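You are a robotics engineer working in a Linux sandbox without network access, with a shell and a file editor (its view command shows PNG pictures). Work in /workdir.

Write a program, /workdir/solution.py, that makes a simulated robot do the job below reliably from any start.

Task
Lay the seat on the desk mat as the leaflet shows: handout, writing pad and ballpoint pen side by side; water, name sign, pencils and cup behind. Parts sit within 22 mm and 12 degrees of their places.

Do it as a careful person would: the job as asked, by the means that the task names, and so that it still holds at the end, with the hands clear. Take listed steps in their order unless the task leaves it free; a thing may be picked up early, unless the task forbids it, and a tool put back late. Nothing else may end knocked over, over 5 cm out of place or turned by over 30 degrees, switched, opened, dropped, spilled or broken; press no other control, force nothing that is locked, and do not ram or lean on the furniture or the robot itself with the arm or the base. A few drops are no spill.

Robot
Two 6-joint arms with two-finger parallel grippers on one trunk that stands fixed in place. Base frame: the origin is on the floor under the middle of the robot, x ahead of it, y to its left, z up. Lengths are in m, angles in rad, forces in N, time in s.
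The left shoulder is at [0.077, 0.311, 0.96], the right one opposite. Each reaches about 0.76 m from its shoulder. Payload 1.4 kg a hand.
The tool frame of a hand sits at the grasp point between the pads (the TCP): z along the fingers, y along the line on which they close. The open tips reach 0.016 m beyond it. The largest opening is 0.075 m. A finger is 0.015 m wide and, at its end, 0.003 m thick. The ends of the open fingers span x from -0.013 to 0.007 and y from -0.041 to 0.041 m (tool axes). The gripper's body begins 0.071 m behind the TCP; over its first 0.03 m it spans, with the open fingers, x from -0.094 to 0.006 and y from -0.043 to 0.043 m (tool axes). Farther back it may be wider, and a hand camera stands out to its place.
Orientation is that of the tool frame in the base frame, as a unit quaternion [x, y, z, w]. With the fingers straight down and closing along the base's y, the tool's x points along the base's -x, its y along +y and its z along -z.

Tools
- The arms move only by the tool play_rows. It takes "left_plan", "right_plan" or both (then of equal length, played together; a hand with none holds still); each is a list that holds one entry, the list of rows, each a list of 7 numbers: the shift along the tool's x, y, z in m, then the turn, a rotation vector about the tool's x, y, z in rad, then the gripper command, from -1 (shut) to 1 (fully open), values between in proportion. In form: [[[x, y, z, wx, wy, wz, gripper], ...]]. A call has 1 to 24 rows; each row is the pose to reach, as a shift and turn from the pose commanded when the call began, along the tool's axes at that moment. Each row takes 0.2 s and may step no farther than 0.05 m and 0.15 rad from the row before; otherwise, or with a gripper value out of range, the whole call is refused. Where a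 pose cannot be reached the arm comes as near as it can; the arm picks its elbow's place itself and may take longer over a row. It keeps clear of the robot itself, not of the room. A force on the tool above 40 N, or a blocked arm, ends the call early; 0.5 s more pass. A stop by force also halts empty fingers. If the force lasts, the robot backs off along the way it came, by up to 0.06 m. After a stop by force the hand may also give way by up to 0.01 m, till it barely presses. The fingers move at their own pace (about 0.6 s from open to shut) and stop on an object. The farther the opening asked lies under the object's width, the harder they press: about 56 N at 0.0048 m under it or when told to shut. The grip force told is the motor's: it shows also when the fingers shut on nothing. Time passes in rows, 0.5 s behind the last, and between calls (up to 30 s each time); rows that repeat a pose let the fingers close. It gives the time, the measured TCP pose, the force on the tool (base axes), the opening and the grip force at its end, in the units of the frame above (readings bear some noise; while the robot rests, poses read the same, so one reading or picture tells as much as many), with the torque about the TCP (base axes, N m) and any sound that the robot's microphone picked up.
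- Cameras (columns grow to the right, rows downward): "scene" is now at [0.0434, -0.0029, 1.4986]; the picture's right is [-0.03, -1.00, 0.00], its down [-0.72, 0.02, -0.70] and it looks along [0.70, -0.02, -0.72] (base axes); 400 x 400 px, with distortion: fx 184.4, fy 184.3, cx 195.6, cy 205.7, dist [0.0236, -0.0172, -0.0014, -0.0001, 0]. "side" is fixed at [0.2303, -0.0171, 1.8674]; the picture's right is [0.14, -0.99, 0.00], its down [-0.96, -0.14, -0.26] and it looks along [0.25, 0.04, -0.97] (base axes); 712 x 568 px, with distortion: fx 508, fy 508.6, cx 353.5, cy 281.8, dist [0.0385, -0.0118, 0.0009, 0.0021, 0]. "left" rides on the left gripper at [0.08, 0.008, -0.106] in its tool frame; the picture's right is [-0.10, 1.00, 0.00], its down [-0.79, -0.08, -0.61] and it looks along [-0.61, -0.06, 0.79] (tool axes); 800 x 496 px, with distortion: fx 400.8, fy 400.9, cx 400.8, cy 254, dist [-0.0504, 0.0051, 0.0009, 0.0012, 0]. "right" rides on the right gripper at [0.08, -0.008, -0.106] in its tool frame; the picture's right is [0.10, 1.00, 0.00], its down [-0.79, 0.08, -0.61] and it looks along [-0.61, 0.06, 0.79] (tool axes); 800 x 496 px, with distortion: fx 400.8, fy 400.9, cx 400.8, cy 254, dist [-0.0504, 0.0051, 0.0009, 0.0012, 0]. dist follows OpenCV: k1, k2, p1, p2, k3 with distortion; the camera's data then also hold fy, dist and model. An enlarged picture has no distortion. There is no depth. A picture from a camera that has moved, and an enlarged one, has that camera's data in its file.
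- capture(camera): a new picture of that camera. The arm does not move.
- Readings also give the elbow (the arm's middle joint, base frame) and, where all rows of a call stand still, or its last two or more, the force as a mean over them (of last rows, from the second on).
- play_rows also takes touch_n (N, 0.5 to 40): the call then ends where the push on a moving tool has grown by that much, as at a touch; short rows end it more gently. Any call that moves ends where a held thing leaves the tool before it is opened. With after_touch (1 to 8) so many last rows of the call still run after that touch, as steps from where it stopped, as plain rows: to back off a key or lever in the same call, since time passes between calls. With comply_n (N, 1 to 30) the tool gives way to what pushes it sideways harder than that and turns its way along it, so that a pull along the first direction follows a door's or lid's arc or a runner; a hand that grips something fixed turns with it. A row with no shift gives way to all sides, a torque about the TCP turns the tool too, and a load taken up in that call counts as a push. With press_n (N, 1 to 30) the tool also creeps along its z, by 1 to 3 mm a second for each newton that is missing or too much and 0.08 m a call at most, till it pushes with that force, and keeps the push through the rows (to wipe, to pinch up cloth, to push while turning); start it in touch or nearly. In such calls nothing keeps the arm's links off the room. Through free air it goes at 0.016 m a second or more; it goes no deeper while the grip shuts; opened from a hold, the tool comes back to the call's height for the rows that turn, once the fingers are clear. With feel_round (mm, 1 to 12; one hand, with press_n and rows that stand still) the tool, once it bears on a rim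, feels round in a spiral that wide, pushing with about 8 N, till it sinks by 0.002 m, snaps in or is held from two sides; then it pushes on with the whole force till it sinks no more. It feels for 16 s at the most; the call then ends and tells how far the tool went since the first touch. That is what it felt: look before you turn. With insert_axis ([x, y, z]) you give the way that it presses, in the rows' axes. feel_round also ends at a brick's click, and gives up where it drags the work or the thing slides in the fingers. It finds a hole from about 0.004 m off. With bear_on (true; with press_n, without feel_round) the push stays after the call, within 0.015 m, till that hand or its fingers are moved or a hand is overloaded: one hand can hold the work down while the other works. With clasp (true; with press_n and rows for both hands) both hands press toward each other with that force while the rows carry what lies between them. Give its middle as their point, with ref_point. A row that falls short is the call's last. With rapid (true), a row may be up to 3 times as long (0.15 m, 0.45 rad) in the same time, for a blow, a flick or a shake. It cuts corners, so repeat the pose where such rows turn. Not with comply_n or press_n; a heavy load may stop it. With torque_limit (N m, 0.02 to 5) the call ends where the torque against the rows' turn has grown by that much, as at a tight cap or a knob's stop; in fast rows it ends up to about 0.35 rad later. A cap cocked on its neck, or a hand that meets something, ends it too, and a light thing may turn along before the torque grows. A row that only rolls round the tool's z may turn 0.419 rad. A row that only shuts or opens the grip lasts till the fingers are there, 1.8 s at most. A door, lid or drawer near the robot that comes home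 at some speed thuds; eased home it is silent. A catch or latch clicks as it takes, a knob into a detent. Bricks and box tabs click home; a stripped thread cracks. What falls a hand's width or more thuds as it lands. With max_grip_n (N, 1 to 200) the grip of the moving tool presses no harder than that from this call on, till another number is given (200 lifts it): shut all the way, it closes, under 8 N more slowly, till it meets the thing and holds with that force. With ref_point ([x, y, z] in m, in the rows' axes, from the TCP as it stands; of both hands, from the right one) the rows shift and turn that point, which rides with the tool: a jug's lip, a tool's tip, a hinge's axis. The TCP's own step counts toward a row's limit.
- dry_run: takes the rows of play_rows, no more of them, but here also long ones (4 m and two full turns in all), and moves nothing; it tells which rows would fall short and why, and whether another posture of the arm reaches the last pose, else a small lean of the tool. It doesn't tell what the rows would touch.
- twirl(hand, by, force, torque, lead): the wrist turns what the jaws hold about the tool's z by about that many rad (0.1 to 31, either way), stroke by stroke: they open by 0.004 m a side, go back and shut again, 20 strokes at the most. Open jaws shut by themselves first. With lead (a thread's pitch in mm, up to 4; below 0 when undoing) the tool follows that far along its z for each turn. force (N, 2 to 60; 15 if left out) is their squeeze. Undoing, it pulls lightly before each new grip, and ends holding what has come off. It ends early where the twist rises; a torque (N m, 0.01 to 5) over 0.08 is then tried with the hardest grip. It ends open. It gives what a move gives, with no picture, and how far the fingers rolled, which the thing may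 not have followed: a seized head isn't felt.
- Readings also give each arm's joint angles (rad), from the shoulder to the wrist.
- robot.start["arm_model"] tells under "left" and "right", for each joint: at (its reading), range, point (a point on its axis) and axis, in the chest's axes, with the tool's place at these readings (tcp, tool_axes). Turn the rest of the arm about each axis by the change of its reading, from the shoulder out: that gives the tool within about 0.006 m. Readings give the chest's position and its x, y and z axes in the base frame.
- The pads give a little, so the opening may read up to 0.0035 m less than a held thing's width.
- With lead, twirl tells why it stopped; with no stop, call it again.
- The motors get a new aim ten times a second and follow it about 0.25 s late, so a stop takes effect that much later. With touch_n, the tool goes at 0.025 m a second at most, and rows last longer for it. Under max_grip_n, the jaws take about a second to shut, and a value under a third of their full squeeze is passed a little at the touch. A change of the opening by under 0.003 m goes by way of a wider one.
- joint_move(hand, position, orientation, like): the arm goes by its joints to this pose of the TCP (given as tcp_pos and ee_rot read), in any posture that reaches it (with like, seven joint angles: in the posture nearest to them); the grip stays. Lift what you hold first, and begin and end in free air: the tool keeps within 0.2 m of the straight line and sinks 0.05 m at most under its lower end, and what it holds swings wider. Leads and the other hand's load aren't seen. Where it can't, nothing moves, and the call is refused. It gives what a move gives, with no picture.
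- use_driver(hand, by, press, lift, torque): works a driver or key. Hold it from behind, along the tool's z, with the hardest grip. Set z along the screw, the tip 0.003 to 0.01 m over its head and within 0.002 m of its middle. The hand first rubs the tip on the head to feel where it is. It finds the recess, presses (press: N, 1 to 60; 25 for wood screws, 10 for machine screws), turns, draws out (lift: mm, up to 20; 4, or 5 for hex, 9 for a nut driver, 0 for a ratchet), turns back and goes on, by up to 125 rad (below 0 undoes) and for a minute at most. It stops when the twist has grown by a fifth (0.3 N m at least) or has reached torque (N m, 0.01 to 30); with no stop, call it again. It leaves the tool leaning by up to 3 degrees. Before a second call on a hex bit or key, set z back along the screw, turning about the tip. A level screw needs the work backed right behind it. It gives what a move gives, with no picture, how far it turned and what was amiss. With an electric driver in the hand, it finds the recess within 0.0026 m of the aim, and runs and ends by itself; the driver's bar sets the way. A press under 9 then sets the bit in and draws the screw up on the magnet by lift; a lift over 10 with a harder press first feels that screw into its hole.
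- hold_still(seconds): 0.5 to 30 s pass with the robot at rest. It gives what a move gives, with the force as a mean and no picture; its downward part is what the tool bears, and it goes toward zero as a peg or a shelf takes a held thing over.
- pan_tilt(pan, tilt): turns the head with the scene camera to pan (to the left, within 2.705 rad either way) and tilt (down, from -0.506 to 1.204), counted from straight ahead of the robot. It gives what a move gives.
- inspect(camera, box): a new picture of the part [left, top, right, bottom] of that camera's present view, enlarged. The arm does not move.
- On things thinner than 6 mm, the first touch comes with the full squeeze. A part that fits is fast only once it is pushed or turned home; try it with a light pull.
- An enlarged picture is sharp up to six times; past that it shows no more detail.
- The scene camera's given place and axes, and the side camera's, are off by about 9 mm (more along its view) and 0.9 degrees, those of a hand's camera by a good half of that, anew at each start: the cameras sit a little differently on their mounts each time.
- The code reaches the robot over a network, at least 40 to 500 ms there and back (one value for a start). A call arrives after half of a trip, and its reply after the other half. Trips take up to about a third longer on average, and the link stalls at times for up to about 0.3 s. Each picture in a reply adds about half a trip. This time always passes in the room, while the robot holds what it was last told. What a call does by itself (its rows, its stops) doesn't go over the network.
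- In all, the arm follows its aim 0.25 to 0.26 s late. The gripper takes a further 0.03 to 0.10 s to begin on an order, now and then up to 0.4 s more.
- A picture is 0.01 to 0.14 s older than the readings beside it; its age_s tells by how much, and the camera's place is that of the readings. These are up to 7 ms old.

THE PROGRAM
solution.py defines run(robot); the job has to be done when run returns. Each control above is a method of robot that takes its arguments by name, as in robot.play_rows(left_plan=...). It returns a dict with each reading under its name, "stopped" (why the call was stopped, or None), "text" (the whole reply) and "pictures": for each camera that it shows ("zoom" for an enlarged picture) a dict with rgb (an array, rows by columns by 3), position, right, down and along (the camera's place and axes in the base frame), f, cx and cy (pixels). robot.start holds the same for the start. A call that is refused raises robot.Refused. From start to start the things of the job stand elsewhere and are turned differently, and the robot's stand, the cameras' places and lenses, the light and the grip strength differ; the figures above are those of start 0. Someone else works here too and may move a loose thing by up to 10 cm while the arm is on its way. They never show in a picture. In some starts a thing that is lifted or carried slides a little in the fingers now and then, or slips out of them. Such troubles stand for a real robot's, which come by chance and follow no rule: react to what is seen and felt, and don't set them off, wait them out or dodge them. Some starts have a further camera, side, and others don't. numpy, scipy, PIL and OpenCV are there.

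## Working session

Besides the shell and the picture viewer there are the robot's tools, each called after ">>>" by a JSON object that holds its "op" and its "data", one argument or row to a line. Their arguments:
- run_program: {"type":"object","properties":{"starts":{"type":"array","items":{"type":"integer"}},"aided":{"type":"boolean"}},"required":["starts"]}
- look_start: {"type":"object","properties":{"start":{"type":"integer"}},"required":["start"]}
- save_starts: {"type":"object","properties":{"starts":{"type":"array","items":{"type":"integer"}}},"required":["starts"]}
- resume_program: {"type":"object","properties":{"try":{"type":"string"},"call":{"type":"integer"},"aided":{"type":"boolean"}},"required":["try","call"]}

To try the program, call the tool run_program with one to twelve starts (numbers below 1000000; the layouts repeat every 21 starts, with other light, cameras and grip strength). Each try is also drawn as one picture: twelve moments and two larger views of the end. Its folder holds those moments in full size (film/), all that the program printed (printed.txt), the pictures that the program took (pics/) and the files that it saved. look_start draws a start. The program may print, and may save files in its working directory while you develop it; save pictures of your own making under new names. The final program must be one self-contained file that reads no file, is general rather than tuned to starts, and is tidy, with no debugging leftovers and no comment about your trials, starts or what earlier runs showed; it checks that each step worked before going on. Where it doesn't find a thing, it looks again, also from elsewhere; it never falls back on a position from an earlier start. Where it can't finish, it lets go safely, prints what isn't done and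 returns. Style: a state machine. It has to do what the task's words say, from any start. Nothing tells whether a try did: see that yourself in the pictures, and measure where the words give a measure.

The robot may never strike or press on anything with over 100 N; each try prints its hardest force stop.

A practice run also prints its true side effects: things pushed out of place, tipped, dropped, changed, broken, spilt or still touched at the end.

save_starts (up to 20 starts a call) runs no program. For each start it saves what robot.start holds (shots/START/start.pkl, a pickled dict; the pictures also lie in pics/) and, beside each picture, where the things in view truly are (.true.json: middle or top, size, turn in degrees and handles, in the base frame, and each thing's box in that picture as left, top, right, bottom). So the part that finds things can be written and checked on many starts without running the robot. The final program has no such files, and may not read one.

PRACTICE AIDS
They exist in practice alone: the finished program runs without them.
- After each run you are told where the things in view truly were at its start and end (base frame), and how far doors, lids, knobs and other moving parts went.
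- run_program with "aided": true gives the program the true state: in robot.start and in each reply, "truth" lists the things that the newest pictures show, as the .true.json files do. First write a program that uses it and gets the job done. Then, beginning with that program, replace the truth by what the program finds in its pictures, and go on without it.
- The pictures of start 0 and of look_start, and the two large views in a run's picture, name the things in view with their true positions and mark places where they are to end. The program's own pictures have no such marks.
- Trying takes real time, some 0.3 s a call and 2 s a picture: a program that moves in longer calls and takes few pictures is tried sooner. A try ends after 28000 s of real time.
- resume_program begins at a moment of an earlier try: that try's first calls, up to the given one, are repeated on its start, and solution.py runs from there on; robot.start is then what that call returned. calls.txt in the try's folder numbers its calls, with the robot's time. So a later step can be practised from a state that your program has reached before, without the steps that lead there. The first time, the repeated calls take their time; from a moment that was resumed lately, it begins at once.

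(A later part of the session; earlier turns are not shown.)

```bash
cd /workdir && wc -l src/*.py && cat src/80_job.py
```

```text
   157 src/10_base.py
   103 src/20_shapes.py
   344 src/30_vision.py
   216 src/40_arm.py
   129 src/50_eyes.py
   289 src/60_things.py
   578 src/70_planner.py
   412 src/80_job.py
  2228 total
# ---------------------------------------------------------------- the job

HEAD_POSES = [(0.0, 1.05), (0.12, 0.95), (-0.12, 1.15)]
SEARCH_POINTS = grid([-0.08, 0.12], [-0.55, -0.3, 0.0, 0.3], [0.0])
MOST_ATTEMPTS, MOST_SETBACKS = 9, 25
SLIDE = np.array([0.012, 0, 0.012, 0, 0.2, 0])      # how far a thing may have slid in the fingers
GIVE = np.repeat([2 * MM, 0.02], 3)                 # how far a held thing may be from where the arm's readings put it


class State(Enum):
    SET_UP = auto()
    CALIBRATE = auto()
    LOOK = auto()
    SEARCH = auto()
    CHOOSE = auto()
    PICK = auto()
    CARRY = auto()
    SET_DOWN = auto()
    LAY = auto()
    INSERT = auto()
    HAND_OVER = auto()
    PUSH = auto()
    WITHDRAW = auto()
    RECOVER = auto()
    REDIRECT = auto()
    LET_DOWN = auto()
    DONE = auto()


def tour(postures, start, count):
    """So many postures that differ as much as can be, each followed by the nearest."""
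    chosen = [0][:len(postures)]
    while 0 < len(chosen) < count:
        chosen.append(norm(postures[:, None] - postures[chosen]).min(1).argmax())
    while chosen:
        start = postures[chosen.pop(np.abs(postures[chosen] - start).max(1).argmin())]
        yield start


class Job:
    """The state machine: each state is a method that returns the next one."""

    def __init__(self, robot):
        self.arms = [Arm(robot, name) for name in ("left", "right")]
        self.eyes, self.world = Eyes(robot, self.arms), World()
        self.planner = self.step = None
        self.setbacks = 0
        self.doubted = False    # the last approach was broken off, so the next one rests on a second look
        self.unseen, self.wanted, self.held, self.calibrated = [], [], [], []

    def run(self):
        state = State.SET_UP
        while state is not State.DONE:
            try:
                state = getattr(self, state.name.lower())()
            except Setback as setback:
                print(f"{state.name}: {setback}")
                self.setbacks += 1
                state = State.RECOVER if self.planner and self.setbacks < MOST_SETBACKS + 4 else State.DONE
        undone = [part.name for part in self.world.parts if not self.is_laid(part)]
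        print(f"Not done: {', '.join(undone)}." if undone else "The seat is laid.")

    # ---- what the states share

    def is_laid(self, part, limits=WELL):
        if part.pose is None or part in self.unseen or any(move.thing is part for move in self.held):
            return False
        return part.berth in part.seats if part.seats else part.berth is None and part.is_within(*limits)

    def is_ready(self, part):
        """Whether the job can go on past this part. The foot may stand roughly until the plate is in it."""
        if part.shape is FOOT and part.set_down:
            return self.is_laid(part, SQUARELY if self.world.riders(part) else ROUGHLY)
        return self.is_laid(part, WELL if part.set_down or part.is_sheet else SQUARELY)

    def to_do(self):
        parts = []
        for part in self.world.parts:
            has_host = all(seat.host in parts or self.is_ready(seat.host) for seat in part.seats)
            if has_host and part.attempts < MOST_ATTEMPTS and not self.is_ready(part):
                parts.append(part)
        return parts

    def other(self, arm):
        return self.arms[arm is self.arms[0]]

    def free_arms(self):
        return [arm for arm in self.arms if all(move.arm is not arm for move in self.held)]

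    def travel(self, arm, goal):
        """Take the arm, with what it holds, to these joint angles."""
        balls, carried = hand_balls(max(arm.opening, arm.gap)), []
        for move in (move for move in self.held if move.arm is arm):
            carried.append(move.thing)
            balls = np.vstack([balls, move.load])
        if np.abs(goal - arm.aim).max() > 0.02:
            route = self.planner.route(arm, goal, balls, self.planner.obstacles(arm, *carried), bool(carried))
            arm.follow(route, 0.7 if carried else 1)
        shift, angle = apart(arm.tool, arm.tool_at(arm.aim))
        if not carried and (shift > 5 * MM or angle > 1.5 * DEG):
            arm.anchor()

    def sight(self, thing, view):
        """Fit the thing in a view whose camera may be some millimetres off: across its view, or failing that along it too."""
        frame, sigma = pose(thing.middle, view.camera[:3, :3]), np.repeat([0.4 * MM, 0.006], 3)
        across, along = (fit_shape(thing.shape, thing.pose, [view], self.world.solids(thing), frame,
                                   (0.014, 0.014, depth, 0, 0, 0), sigma) for depth in (0, 0.016))
        return along if across.edges <= 0.6 and along.edges > 0.72 else across

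    def approach(self, arm, thing, hover):
        """Go near the thing, see that it is still there, and return by how much the hand finds it shifted."""
        self.travel(arm, arm.solve(hover))
        fit = self.sight(thing, self.eyes.hand_view(arm))
        shift = carry(fit.pose, thing.shape.middle) - thing.middle
        is_there = fit.edges > 0.6 and fit.colour > 0.3
        self.doubted = not (is_there or self.doubted or thing.berth or fit.seen < 0.15)
        if self.doubted:
            raise Setback(f"the {thing.name} is no longer where it was")
        return shift * is_there

    def fit_held(self, move, views, search, sigma):
        """Find the held thing in the views, and from that how it sits in the fingers. Tell how well it was seen."""
        thing, tool = move.thing, move.arm.tool
        thing.pose = tool @ inv(move.hold)
        others = self.world.solids(thing, move.end.berth and move.end.berth.host)
        best = fit_in_hand(thing.shape, thing.pose, views, others, tool, search, sigma)
        if best.quality > GLIMPSED:
            turned_by = apart(thing.pose, best.pose)[1]
            thing.pose, move.hold = best.pose, inv(best.pose) @ tool
            if turned_by > 11 * DEG:
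                raise Setback(f"the {thing.name} has turned in the fingers")
        return best.quality

    def views_of_berth(self, move, posts):
        """Views of the held thing and its host from all sides, with the cameras fixed on the host."""
        watcher, host = self.other(move.arm), move.end.berth.host
        move.thing.pose = move.arm.tool @ inv(move.hold)
        views = [self.eyes.hand_view(move.arm), self.eyes.scene_view(carry(move.end.pose, move.thing.shape.cloud))]
        posts.sort(key=lambda q: norm(q - watcher.q))
        for q in posts:
            watcher.opening = 0.0
            self.travel(watcher, q)
            views.append(self.eyes.hand_view(watcher, carry(move.end.pose, (move.end.berth.depth + 0.012) * UP)))
        fits = [self.sight(host, view) for view in views]
        for view, fit in zip(views, fits):
            view.camera = host.pose @ inv(fit.pose) @ view.camera
        views = [view for view, fit in zip(views, fits) if fit.quality > GLIMPSED and fit.seen > 0.25]
        if not views:
            raise Setback(f"the {host.name} is no longer where it was")
        return views

    def line_up(self, move, posts):
        """See the held thing over its berth, and return by how much it was misjudged."""
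        expected = move.arm.tool @ inv(move.hold)
        quality = self.fit_held(move, self.views_of_berth(move, posts), SLIDE + [0, 4 * MM, 0, 0, 0, 0], GIVE)
        if quality < FOUND and move.thing.shape is PENCIL:
            raise Setback(f"the {move.thing.name} is not to be seen over the {move.end.berth.host.name}")
        return apart(expected, move.thing.pose)[0]

    def stands_in_berth(self, move, posts):
        """A pencil that has missed its hole may give way in the fingers, which feels as if it went in."""
        views = self.views_of_berth(move, posts)
        fit = fit_shape(PENCIL, move.end.pose, views, self.world.solids(move.thing), move.end.pose, (0, 0, 0, 0.1, 0.1, 0), GIVE / 2)
        return fit.quality > FOUND

    def enter(self, move, across):
        """Feel the held thing into the berth's mouth, also a little to either side, and tell whether it went in."""
        arm = move.arm
        for aside in pose(np.outer([0, 2 * MM, -2 * MM], across)):
            arm.move(aside @ move.over_mouth(3 * MM), pace=0.1)
            if arm.lag > 1.5 * BEARING:
                break
            arm.move(aside @ move.over_mouth(-8.5 * MM), pace=0.04)
            if arm.lag < BEARING:
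                arm.move(aside @ move.over_mouth(2.5 * MM - move.end.berth.depth), pace=0.06)
                if arm.lag < 1.5 * BEARING:
                    return True
            arm.move(aside @ move.over_mouth(5 * MM), pace=0.1)
        return False

    def let_go(self, move, opening=0):
        move.arm.open(max(move.release, move.arm.gap + 5 * MM, opening))
        self.held.remove(move)
        move.arm.move(hovering(move.arm.tool), slack=0.03)

    def leave(self, move, T):
        """Note that the thing is left at this pose."""
        move.thing.pose, move.thing.berth, move.thing.set_down = T, move.end.berth, move.end.kind is Kind.PLACE

    # ---- the states

    def set_up(self):
        for arm in self.arms:
            arm.follow([REST])
            arm.anchor()
        if not any(self.eyes.find_mat(pan, tilt) for pan, tilt in HEAD_POSES):
            raise Setback("the desk mat is not in sight")
        self.planner = Planner(self.world, self.arms, self.eyes.stand)
        self.unseen = self.world.survey(self.eyes.scene_view())
        return State.CALIBRATE

    def calibrate(self):
        arm = self.arms[len(self.calibrated)]
        calibration = self.eyes.calibrations[arm]
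        arm.open(WIDEST)
        fingertips = self.eyes.capture(arm.name)
        postures, _ = self.planner.viewpoints(arm, np.zeros(3), (0.3, 0.48), 0.19, 10 * DEG)
        for q in tour(postures, arm.q, 9):
            arm.opening = 0.0
            self.travel(arm, q)
            arm.rest()
            calibration.sight_mat(self.eyes.capture(arm.name), self.world.solids())
            if calibration.sightings and not calibration.sight_fingertips(fingertips):
                arm.open(WIDEST, rows=5)
                fingertips = self.eyes.capture(arm.name)
        if not calibration.is_sound():
            raise Setback(f"the {arm.name} hand's pictures of the mat do not agree")
        self.calibrated.append(arm)
        return State.WITHDRAW

    def look(self):
        self.unseen = self.world.survey(self.eyes.scene_view(), [move.thing for move in self.held])
        return State.REDIRECT if self.held else State.CHOOSE

    def search(self):
        """Look for the wanted things with the hands' cameras: where they were, then all over the table."""
        for thing in self.wanted:
            thing.attempts += 1
        for point in [thing.middle for thing in self.wanted if thing.pose is not None] + list(SEARCH_POINTS):
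            arm = min(self.arms, key=lambda arm: norm(arm.foot[:3, 3] - point))
            postures, eyes = self.planner.viewpoints(arm, point, (0.25, 0.4), 0.17, 15 * DEG)
            if len(postures):
                self.travel(self.other(arm), REST)
                arm.opening = 0.0
                self.travel(arm, postures[np.argmax(unit(eyes[:12] - point)[:, 2])])
                view = self.eyes.hand_view(arm)
                self.unseen = [thing for thing in self.unseen if self.world.find(thing, view) <= FOUND]
            if not set(self.wanted) & set(self.unseen):
                break
        for thing in set(self.wanted) & set(self.unseen):
            thing.attempts += MOST_ATTEMPTS // 2
        for arm in self.arms:
            self.travel(arm, REST)
        return State.CHOOSE

    def choose(self):
        to_do = self.to_do()
        if not to_do or self.setbacks >= MOST_SETBACKS:
            return State.DONE
        self.wanted = [thing for thing in self.unseen if thing is to_do[0] or (thing.pose is None and not thing.attempts)]
        if self.wanted:
            return State.SEARCH
        self.step = self.planner.next_step(to_do)
        if not self.step or self.step.thing.attempts > MOST_ATTEMPTS:
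            to_do[0].attempts += MOST_ATTEMPTS // 2
            return State.LOOK
        self.step.thing.attempts += 1
        return State.PUSH if isinstance(self.step, Push) else State.PICK

    def pick(self):
        move = self.step
        arm, thing = move.arm, move.thing
        arm.opening = move.grips.opening
        tool = thing.pose @ move.hold
        shift = self.approach(arm, thing, hovering(tool))
        if move.grips.is_thin:      # the picture tells well only where it is between the jaws
            shift = shift @ tool[:3, 1] * tool[:3, 1]
        tool = pose(shift) @ tool
        is_there = arm.reaches(hovering(tool, 0.04), hovering(tool, 0.018)) and arm.reaches(tool)
        self.held.append(move)
        if is_there:
            arm.shut(thing.squeeze, thing.least_gap)
        if not move.is_gripped():
            self.let_go(move, move.grips.opening)
            move.grips.distrust(move.hold)
            raise Setback(f"the fingers missed the {thing.name}")
        for giver in self.held[:-1]:
            self.let_go(giver)
            self.travel(giver.arm, REST)
        thing.berth = None
        arm.move(raised(tool, move.start.lift), pace=0.25)
        return State.CARRY

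    def carry(self):
        move = self.step
        arm, thing = move.arm, move.thing
        lift = 0 if move.end.kind is Kind.AIR else move.end.lift
        self.travel(arm, arm.solve(raised(move.end.pose @ move.hold, lift)))
        if not arm.is_holding:
            raise Setback(f"the {thing.name} has left the fingers")
        if move.end.berth:
            return State.INSERT
        if thing.is_sheet or thing.shape is PLATE:
            view = self.eyes.scene_view(carry(arm.tool @ inv(move.hold), thing.shape.cloud))
        else:
            view = self.eyes.hand_view(arm)
        self.fit_held(move, [view], SLIDE, (2 * MM, 0.3 * MM, 2 * MM, 0.005, 0.05, 0.005))
        if move.end.kind is Kind.AIR:
            return State.HAND_OVER
        return State.LAY if thing.is_sheet else State.SET_DOWN

    def set_down(self):
        move = self.step
        tool = move.end.pose @ move.hold
        move.arm.move(raised(tool, 10 * MM))
        move.arm.move(raised(tool, -0.5 * MM), pace=0.08)
        self.leave(move, self.world.rested(move.thing, move.end.pose))
        self.let_go(move)
        return State.WITHDRAW

    def lay(self):
        move = self.step
        arm, tool = move.arm, move.end.pose @ move.hold
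        arm.move(raised(tool, 8 * MM))
        arm.move(raised(tool, -MM), pace=0.1)
        arm.open(WIDEST, rows=8)
        self.held.remove(move)
        self.leave(move, tipped_up(move.end.pose, -LAY_ANGLE))
        for T in shedding(move.end.pose, tool):
            arm.move(T, pace=0.2)
        arm.move(raised(arm.tool, 0.04))
        return State.WITHDRAW

    def insert(self):
        move = self.step
        move.arm.move(move.over_mouth(12 * MM), pace=0.2)
        posts = [] if move.thing.shape is PLATE else self.planner.watching_posts(self.other(move.arm), move.thing, move.end.berth)
        for axis in (1, 0, 1, 0, 1):
            is_in = self.line_up(move, posts) < 4 * MM and self.enter(move, move.end.berth.pose[:3, axis])
            if is_in and (move.thing.shape is not PENCIL or self.stands_in_berth(move, posts)):
                self.leave(move, move.end.pose)
                self.let_go(move)
                return State.WITHDRAW
            move.arm.move(move.over_mouth(7 * MM + max(move.arm.lag, 0)), pace=0.1)
        raise Setback(f"the {move.thing.name} does not go into the {move.end.berth.host.name}")

    def hand_over(self):
        giver = self.step
        self.step = self.planner.plan(giver.thing, [], keep_clear=giver.keep_clear, hands=[(self.other(giver.arm), giver.grips)])
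        if not self.step:
            raise Setback(f"the other hand cannot take the {giver.thing.name}")
        return State.PICK

    def push(self):
        push = self.step
        arm, thing = push.arm, push.thing
        arm.opening = push.opening
        shift = self.approach(arm, thing, raised(push.start, 0.04))
        if thing.is_sheet:
            tips = carry(push.start, FINGERTIPS)
            shift = (arm.feel_floor(raised(push.start, np.max(self.world.heights(tips) - tips[:, 2]))) - MM) * UP
        start, end = pose(shift) @ np.array([push.start, push.end])
        if shift[2] > 12 * MM or not arm.reaches(raised(start, 0 if thing.is_sheet else 0.03), start):
            raise Setback(f"the fingers came down on something beside the {thing.name}")
        arm.move(end, pace=0.08)
        shift = (end - start)[:3, 3]
        back = pose(-8 * MM * unit(shift))
        arm.move(back @ end, hovering(back @ end), pace=0.25)
        for part in (thing, *self.world.riders(thing)):
            part.pose = pose(0.4 * shift) @ part.pose
        return State.WITHDRAW

    def withdraw(self):
        for arm in self.free_arms():
            self.travel(arm, REST)
        return State.LOOK if len(self.calibrated) == len(self.arms) else State.CALIBRATE

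    def recover(self):
        """Find out what is still held, and lift the hands clear of whatever may have fallen."""
        for arm in self.arms:
            arm.rest()
        for move in self.held:
            move.thing.pose, move.thing.berth = self.world.rested(move.thing, move.arm.tool @ inv(move.hold)), None
        self.held = [move for move in self.held if move.arm.is_holding]
        for giver in self.held[:-1]:
            self.let_go(giver)
        for arm in self.arms:
            if arm.tool[2, 3] < 0.16:
                arm.move(raised(arm.tool, 0.05), pace=0.25, slack=0.05)
            arm.anchor()
        for move in self.held:
            move.thing.pose = move.arm.tool @ inv(move.hold)
        return State.WITHDRAW

    def redirect(self):
        """Choose anew where the held thing goes: aside, if its host has been moved."""
        move = self.held[0]
        thing = move.thing
        thing.attempts += 1
        astray = [seat.host for seat in thing.seats if not seat.host.is_within(*(ROUGHLY if thing.shape is PLATE else WELL))]
        keep_clear = [*move.keep_clear, *(solid for host in astray for solid in host.solids(host.place))]
        as_held = replace(move.grips, tools=move.hold[None], costs=np.zeros(1))
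        self.step = self.planner.plan(thing, [], keep_clear=keep_clear, hands=[(move.arm, as_held)], in_hand=True)
        if not self.step or thing.attempts > MOST_ATTEMPTS or self.setbacks >= MOST_SETBACKS:
            return State.LET_DOWN
        self.held = [self.step]
        return State.CARRY

    def let_down(self):
        """Lower a thing that cannot be taken anywhere till it nearly touches, and let go of it."""
        move = self.held[0]
        arm, thing, drops = move.arm, move.thing, np.arange(0, 0.3, 3 * MM)
        balls = np.vstack([hand_balls(move.release), move.load])
        gaps = clearance(carry(raised(arm.tool, -drops), balls[:, :3]), balls[:, 3], self.planner.obstacles(arm, thing))
        arm.move(raised(arm.tool, -drops[np.argmax(gaps < 3 * MM)]), pace=0.2, slack=0.1)
        thing.pose, thing.set_down = self.world.rested(thing, arm.tool @ inv(move.hold)), False
        self.let_go(move)
        return State.WITHDRAW


def run(robot):
    Job(robot).run()
```

```bash
cd /workdir && sed -n 1,300p src/70_planner.py
```

```text
# ---------------------------------------------------------------- planning

TABLE = box((-215, 700), (-1200, 440), (-60, 0))
# The arms keep out of the room behind the mat, where the leaflet leans, off the rest of the table, and beyond its end.
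KEEP_OUT = [Solid(np.array([(x, y, z) for y in (-130, 340) for x, z in ((208, 0), (290, 300), (600, 0), (600, 300))]) * MM),
            box((330, 700), (-1200, -130), (0, 130)), box((60, 700), (-1200, -660), (0, 30)),
            box((20, 600), (490, 900), (-300, 230))]
ROBOT_BODY = [box((-200, 145), (-400, 400), (700, 895)), box((-60, 78), (-58, 58), (895, 1600))]
FINGER_COUNT = 2 * len(FINGER_BALLS)
LAY_ANGLE, SHED_ANGLE = 25 * DEG, 42 * DEG
MOVE_COST, BLOCKER_COST = 4.0, 7.0
FLOOR_TOP, IN_THE_WAY = 10.5 * MM, 2 * MM
SQUARELY, WELL, ROUGHLY = (10 * MM, 5 * DEG), (19 * MM, 9.5 * DEG), (42 * MM, 29 * DEG)


class Kind(Enum):
    HERE = auto()
    PLACE = auto()
    ASIDE = auto()
    AIR = auto()


@dataclass(eq=False)
class Stop:
    """A pose at which a thing may be taken or let go."""
    kind: Kind
    pose: np.ndarray
    cost: float = 0.0
    berth: Berth = None
    giver: Arm = None       # the arm that brings the thing, where the other one takes it over

    @property
    def lift(self):
        return 0.02 + (self.berth.depth if self.berth else 0.01)


@dataclass(eq=False)
class Move:
    """One arm takes a thing from start to end; hold is the tool's pose in the thing's frame."""
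    thing: Thing
    arm: Arm
    grips: Grips
    hold: np.ndarray
    start: Stop
    end: Stop
    blockers: list
    keep_clear: tuple = ()

    @property
    def release(self):
        return min(self.grips.width[1] + 7 * MM, WIDEST)

    @property
    def load(self):
        """The thing as balls of no size, in the tool frame."""
        return np.insert(carry(inv(self.hold), self.thing.shape.cloud), 3, 0, axis=1)

    def is_gripped(self):
        return self.grips.width[0] < self.arm.gap < self.grips.width[1] and self.arm.is_holding

    def over_mouth(self, height):
        """The tool's pose when the thing's lower end is this high over the mouth of the berth that it is to go into."""
        return self.end.pose @ pose((self.end.berth.depth + height) * UP) @ self.hold

    def room_needed(self):
        return (self.thing.solids(self.end.pose) + self.thing.solids(self.thing.final_pose)
                + hand_room(self.start.pose @ self.hold, self.end.pose @ self.hold))


@dataclass(eq=False)
class Push:
    """One arm shifts a thing with its fingertips; start and end are poses of the tool."""
    thing: Thing
    arm: Arm
    opening: float
    start: np.ndarray
    end: np.ndarray
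    blockers: list

    def room_needed(self):
        return self.thing.solids() + self.thing.solids(self.thing.final_pose) + hand_room(self.start, self.end)


def hand_room(*tools):
    return [solid.at(hovering(tool, distance)) for tool in tools for distance in (0, 0.05) for solid in hand_solids(WIDEST)]


def leaning(T, pivot, angle):
    """The pose turned about its own x, through a pivot in its own frame."""
    return T @ pose(pivot) @ turn("x", angle) @ pose(-np.asarray(pivot))


def hovering(tools, distance=0.05):
    return pose(distance * unit(0.6 * UP - tools[..., :3, 2])) @ tools


def tipped_up(sheet_pose, angle):
    """A flat sheet's pose once its right edge is lifted."""
    return leaning(sheet_pose, (0, HANDOUT.corners[:, 1].max(), 0), -angle)


def shedding(sheet_pose, tools):
    """The poses in which the open hand lowers a tipped-up sheet's edge on one finger and draws that finger out."""
    flat = tipped_up(sheet_pose, -LAY_ANGLE)
    steep = turn("x", LAY_ANGLE - SHED_ANGLE) @ inv(flat) @ tools
    tip = carry(steep, FINGER_BALLS[:2, :3] * [1, -1, 1] - [0, WIDEST / 2, 0])
    shift = np.stack([np.zeros(tip.shape[:-2]), HANDOUT.corners[:, 1].min() - tip[..., 1].max(-1),
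                      6 * MM - tip[..., 2].min(-1)], -1)
    return [flat @ pose(shift + [0, under, 0]) @ steep for under in (10 * MM, -14 * MM)]


def reach_cost(q):
    room = joint_room(q)
    return np.where(room > 0.03, 20 * np.maximum(0.33 - room, 0) ** 2 + 0.1 * norm(q[..., 4:] - REST[4:]), np.inf)


def closeness_cost(gap, wanted=0.014):
    return np.where(gap > 0.5 * MM, 2.5 * np.maximum(1 - gap / wanted, 0) ** 2, np.inf)


def gaps_to(things, arm, tools, opening):
    """For each pose of the tool, how near the arm comes to each of the things."""
    centres, radii = arm.balls(arm.solve_roughly(tools), hand_balls(opening))
    return np.array([clearance(centres, radii, thing.solids()) for thing in things]).reshape(-1, len(tools)).T


def blocking_cost(gaps):
    return np.where(gaps < IN_THE_WAY, BLOCKER_COST, closeness_cost(gaps)).sum(1)


class Planner:
    """Chooses grips, stops and routes that the arms can reach without touching anything."""

    def __init__(self, world, arms, stand):
        self.world, self.arms, self.stand = world, arms, stand
        self.room = [TABLE, *MAT.solids, *KEEP_OUT, *(solid.at(stand) for solid in ROBOT_BODY)]
        self.random = np.random.default_rng(0)

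    def obstacles(self, arm, *without):
        return self.room + self.world.solids(*without) + [s for a in self.arms if a is not arm for s in a.solids()]

    def pose_costs(self, arm, tools, opening, solids):
        """What it costs to have the tool at each pose; fingers may come as near to the floor as they like."""
        q = arm.solve_roughly(tools)
        cost = reach_cost(q)
        live = np.isfinite(cost)
        centres, radii = arm.balls(q[live], hand_balls(opening))
        is_finger = np.zeros(len(radii))
        is_finger[-FINGER_COUNT - len(PALM_BALLS):-len(PALM_BALLS)] = 1
        floors = [solid for solid in solids if solid.high[2] < FLOOR_TOP]
        if live.any():
            gap = np.minimum(clearance(centres, radii, [solid for solid in solids if solid not in floors]),
                             clearance(centres, radii - 0.02 * is_finger, floors))
            cost[live] += closeness_cost(np.where(clearance(centres, radii, floors) > -0.8 * MM, gap, 0))
        return cost

    # ---- where a thing may go

    def berth_stops(self, kind, thing, berths):
        """The plate may lean in its slot, which lets the hand reach farther."""
        leans = (0, -3, 3, -6, 6) if thing.shape is PLATE else (0,)
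        return [Stop(kind, leaning(berth.pose, berth.depth * UP, lean * DEG), (lean / 3) ** 2, berth)
                for berth in self.world.vacant(berths, thing) for lean in leans]

    def places(self, thing):
        if thing.seats:
            return self.berth_stops(Kind.PLACE, thing, thing.seats)
        if thing.shape is FOOT:
            return self.foot_places(thing)
        yaws = [0] if thing.is_round else [0, -7, 7, -14, 14] if thing.is_sheet else [0, -4, 4]
        offsets = grid([0, -5, -9, -13], [0, -5, 5], yaws)
        poses = [pose(thing.place[:3, 3]) @ at(x, y, 0, yaw) @ pose(rotation=thing.place[:3, :3]) for x, y, yaw in offsets]
        return [Stop(Kind.PLACE, tipped_up(T, LAY_ANGLE) if thing.is_sheet else T, norm(offset / [7, 7, 3]) ** 2)
                for T, offset in zip(poses, offsets)]

    def foot_places(self, foot):
        """Where the plate can be put in. That may ask for a foot set short and turned, to be pushed square afterwards.

        A foot that is let down on its near edge can be set farther than a level one.
        """
        plate = next(part for part in self.world.parts if part.seats and part.seats[0].host is foot)
        offsets = [(x, yaw) for x in (0, -4, -8, -12, -16, -24, -32) for yaw in range(-16, 17, 2) if abs(yaw) <= 3 - x / 2]
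        offsets += itertools.product((-6, -16), (-24, -19, -14, 14, 19, 24))
        stops = [Stop(Kind.PLACE, at(x, 0, 0) @ foot.place @ turn("z", yaw * DEG),
                      (x / 9) ** 2 + (yaw / 5) ** 2 if x > -20 and abs(yaw) < 11 else 15 + abs(yaw) / 8) for x, yaw in offsets]
        margin = 7 if foot.set_down else 4
        if plate.berth in plate.stock:
            seat = leaning(plate.seats[0].local, plate.seats[0].depth * UP, -4 * DEG)
            way = [Stop(Kind.HERE, plate.pose), *self.meeting_points(plate),
                   *(Stop(Kind.PLACE, at(margin, 0, 0) @ stop.pose @ seat) for stop in stops)]
            search = WaySearch(self, plate, way, list(itertools.product(self.arms, plate.grips)), [])
            for index in range(1, len(way) - len(stops)):
                search.check(index)
            arrival = np.min([layer[0] for layer in search.layers()], 0)[-len(stops):]
            stops = [replace(stop, cost=stop.cost + min(cost, 60)) for stop, cost in zip(stops, arrival)]
        return [replace(stop, pose=leaning(stop.pose, (0, FOOT.corners[:, 1].max(), 0), -lean * DEG), cost=stop.cost + lean / 12)
                for stop in stops for lean in (0, 7, 13, 18)]

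    def meeting_points(self, thing):
        """Where the plate, which cannot be set down on its way, may pass from one hand to the other."""
        points = grid([0.36, 0.43], [-0.04, 0.04], [0], [70, 90, 110]) if thing.shape is PLATE else []
        poses = [pose(carry(self.stand, point[:3]) * [1, 1, 0] + 0.15 * UP) @ turn("z", point[3] * DEG) for point in points]
        return [Stop(Kind.AIR, T, 2.0 * (T[0, 3] < TABLE.low[0] + 0.08), giver=arm) for T in poses for arm in self.arms]

    def free_spots(self, thing, earlier, keep_clear):
        """Level spots on which the thing is out of the way, if it can be also of the parts to be laid before it."""
        if thing.is_sheet or thing.shape is PLATE:
            return []
        board = self.world.supports[0]
        points = [grid(np.arange(-0.135, 0.14, 0.027), np.arange(-0.18, 0.19, 0.03), [0]), self.world.bare_spots]
        if board.pose is not None:
            points.append(carry(board.pose, grid(np.arange(-0.12, 0.13, 0.02), [-0.03, -0.015, 0, 0.02], [0])))
        poses = []
        for attitude in thing.attitudes[:1 if thing.pose[2, 2] > 0.5 else None]:
            yaws = np.zeros(1) if attitude is UPRIGHT and thing.is_round else ANY_TURN[:len(thing.yaws)]
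            poses.append((pose(np.vstack(points))[:, None] @ turn("z", yaws) @ thing.standing(attitude)).reshape(-1, 4, 4))
        poses = np.vstack(poses)
        poses = poses[self.random.permutation(len(poses))[:4000]]
        cloud = carry(poses, thing.shape.cloud)
        heights = self.world.heights(cloud + 7 * MM * unit(cloud - cloud.mean(1, keepdims=True)))
        gap = clearance(cloud, 0, [solid for solid in self.world.solids(thing) if solid.high[2] > FLOOR_TOP], 0.06)
        cost = closeness_cost(gap - 0.014, 0.046) + 0.3 * self.random.random(len(poses))
        cost += 12 * cloud[..., 2].max(1) * (heights[:, 0] > 0) + (heights[:, 0] > 6 * MM) + 20 * (thing.shape is PENCIL)
        cost += 2 * (norm(poses[:, :3, 3] - thing.middle) + norm(poses[:, :3, 3] - thing.final_pose[:3, 3]))
        for part in earlier:
            cost += 5 * np.clip(1.3 - clearance(cloud, 0, part.solids(part.final_pose), 0.04) / 0.03, 0, 1)
        usable = (np.ptp(heights, axis=1) < MM) & (clearance(cloud, 0, keep_clear) > 0.02) & np.isfinite(cost)
        usable &= (norm((poses[:, :2, 3] - thing.final_pose[:2, 3])) > 0.045) & (cloud[..., 0].min(1) > TABLE.low[0] + 0.045)
        order = np.argsort(np.where(usable, cost, np.inf))[:usable.sum()]
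        order = np.r_[order[:150], order[150::len(order) // 400 + 1]]
        return [Stop(Kind.ASIDE, raised(poses[k], heights[k, 0]), cost[k]) for k in order]

    # ---- what to do next

    def plan(self, thing, loose, earlier=(), keep_clear=(), hands=None, in_hand=False):
        """The first move on the best way to the thing's place, or None. With keep_clear, that move sets it aside."""
        stops = [Stop(Kind.HERE, thing.pose, berth=thing.berth)] + ([] if keep_clear and thing.seats else self.places(thing))
        hands = hands or list(itertools.product(self.arms, thing.grips))
        if not keep_clear:
            cost, move = WaySearch(self, thing, stops, hands, loose, in_hand).best()
            if move and cost - BLOCKER_COST * len(move.blockers) - min(stop.cost for stop in stops[1:]) < 2.4 * MOVE_COST:
                return move
        stops += self.meeting_points(thing) + self.free_spots(thing, earlier, keep_clear)
        if thing.seats and thing.berth not in thing.stock:
            stops += self.berth_stops(Kind.ASIDE, thing, thing.stock)
        move = WaySearch(self, thing, stops, hands, loose, in_hand, bool(keep_clear)).best()[1]
        return move and replace(move, keep_clear=keep_clear)

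    def ease(self, thing, loose):
        """The cost of the best grip on the thing where it is, once the loose things are out of the way."""
        search = WaySearch(self, thing, [Stop(Kind.HERE, thing.pose)], list(itertools.product(self.arms, thing.grips)), loose)
        search.check(0)
        return np.min(search.table[0] - BLOCKER_COST * search.checked[0][1].sum(1))

    def shut_in(self, move, loose):
        """The loose things that a hand can take now, but hardly once the move is made."""
        thing = move.thing
        if isinstance(move, Push) or move.end.kind is Kind.ASIDE or thing.is_sheet:
            return []
        others = [other for other in loose if other is not thing]
        near = [other for other in others if norm(other.middle - thing.final_pose[:3, 3]) < 0.25]
        before = [self.ease(other, others) for other in near]
        thing.pose = thing.final_pose
        after = [self.ease(other, others) for other in near]
        thing.pose = move.start.pose
        return [other for other, now, then in zip(near, before, after) if then > max(now + 1.5, 2.5)]

    def under_sheets(self, to_do, loose):
        """The loose things that stand where the sheets are still to go."""
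        places = [solid for part in to_do if part.is_sheet for solid in part.solids(part.place)]
        return [other for other in loose if clearance(carry(other.pose, other.shape.edge), 4 * MM, places) < 0]

    def next_step(self, to_do):
        """The next Move or Push toward laying the first of the parts. It may be one that gets another out of the way."""
        thing, keep_clear, parts = to_do[0], [], self.world.parts
        loose = [part for part in to_do if part.pose is not None and not part.berth and not part.is_sheet]
        while True:
            step, room = None, thing.solids() + thing.solids(thing.final_pose)
            loose = [part for part in loose if part is not thing]
            blockers = self.under_sheets(to_do, loose) if thing.is_sheet else self.world.riders(thing)
            if thing.shape is FOOT and blockers and thing.is_within(*ROUGHLY):
                step = self.squaring_push(thing, loose)
                if not step and thing.is_within(*WELL):
                    return None
            elif not blockers:
                earlier = [part for part in parts[:parts.index(thing)] if part in to_do]
                step = self.plan(thing, loose, earlier, keep_clear) or self.way_round(thing, loose)
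                if not step:
                    return None
            if step:
                blockers, room = step.blockers or self.shut_in(step, loose), step.room_needed()
            if not blockers or (step and step.thing is not thing):
                return step
            thing, keep_clear = blockers[0], keep_clear + room

    def way_round(self, thing, loose):
        """What may help a thing for which there is no move: pushing it, or setting the plate's foot anew."""
        if thing.is_sheet and not thing.berth:
            return self.sliding_push(thing, loose)
        if np.isinf(self.ease(thing, loose)):
```

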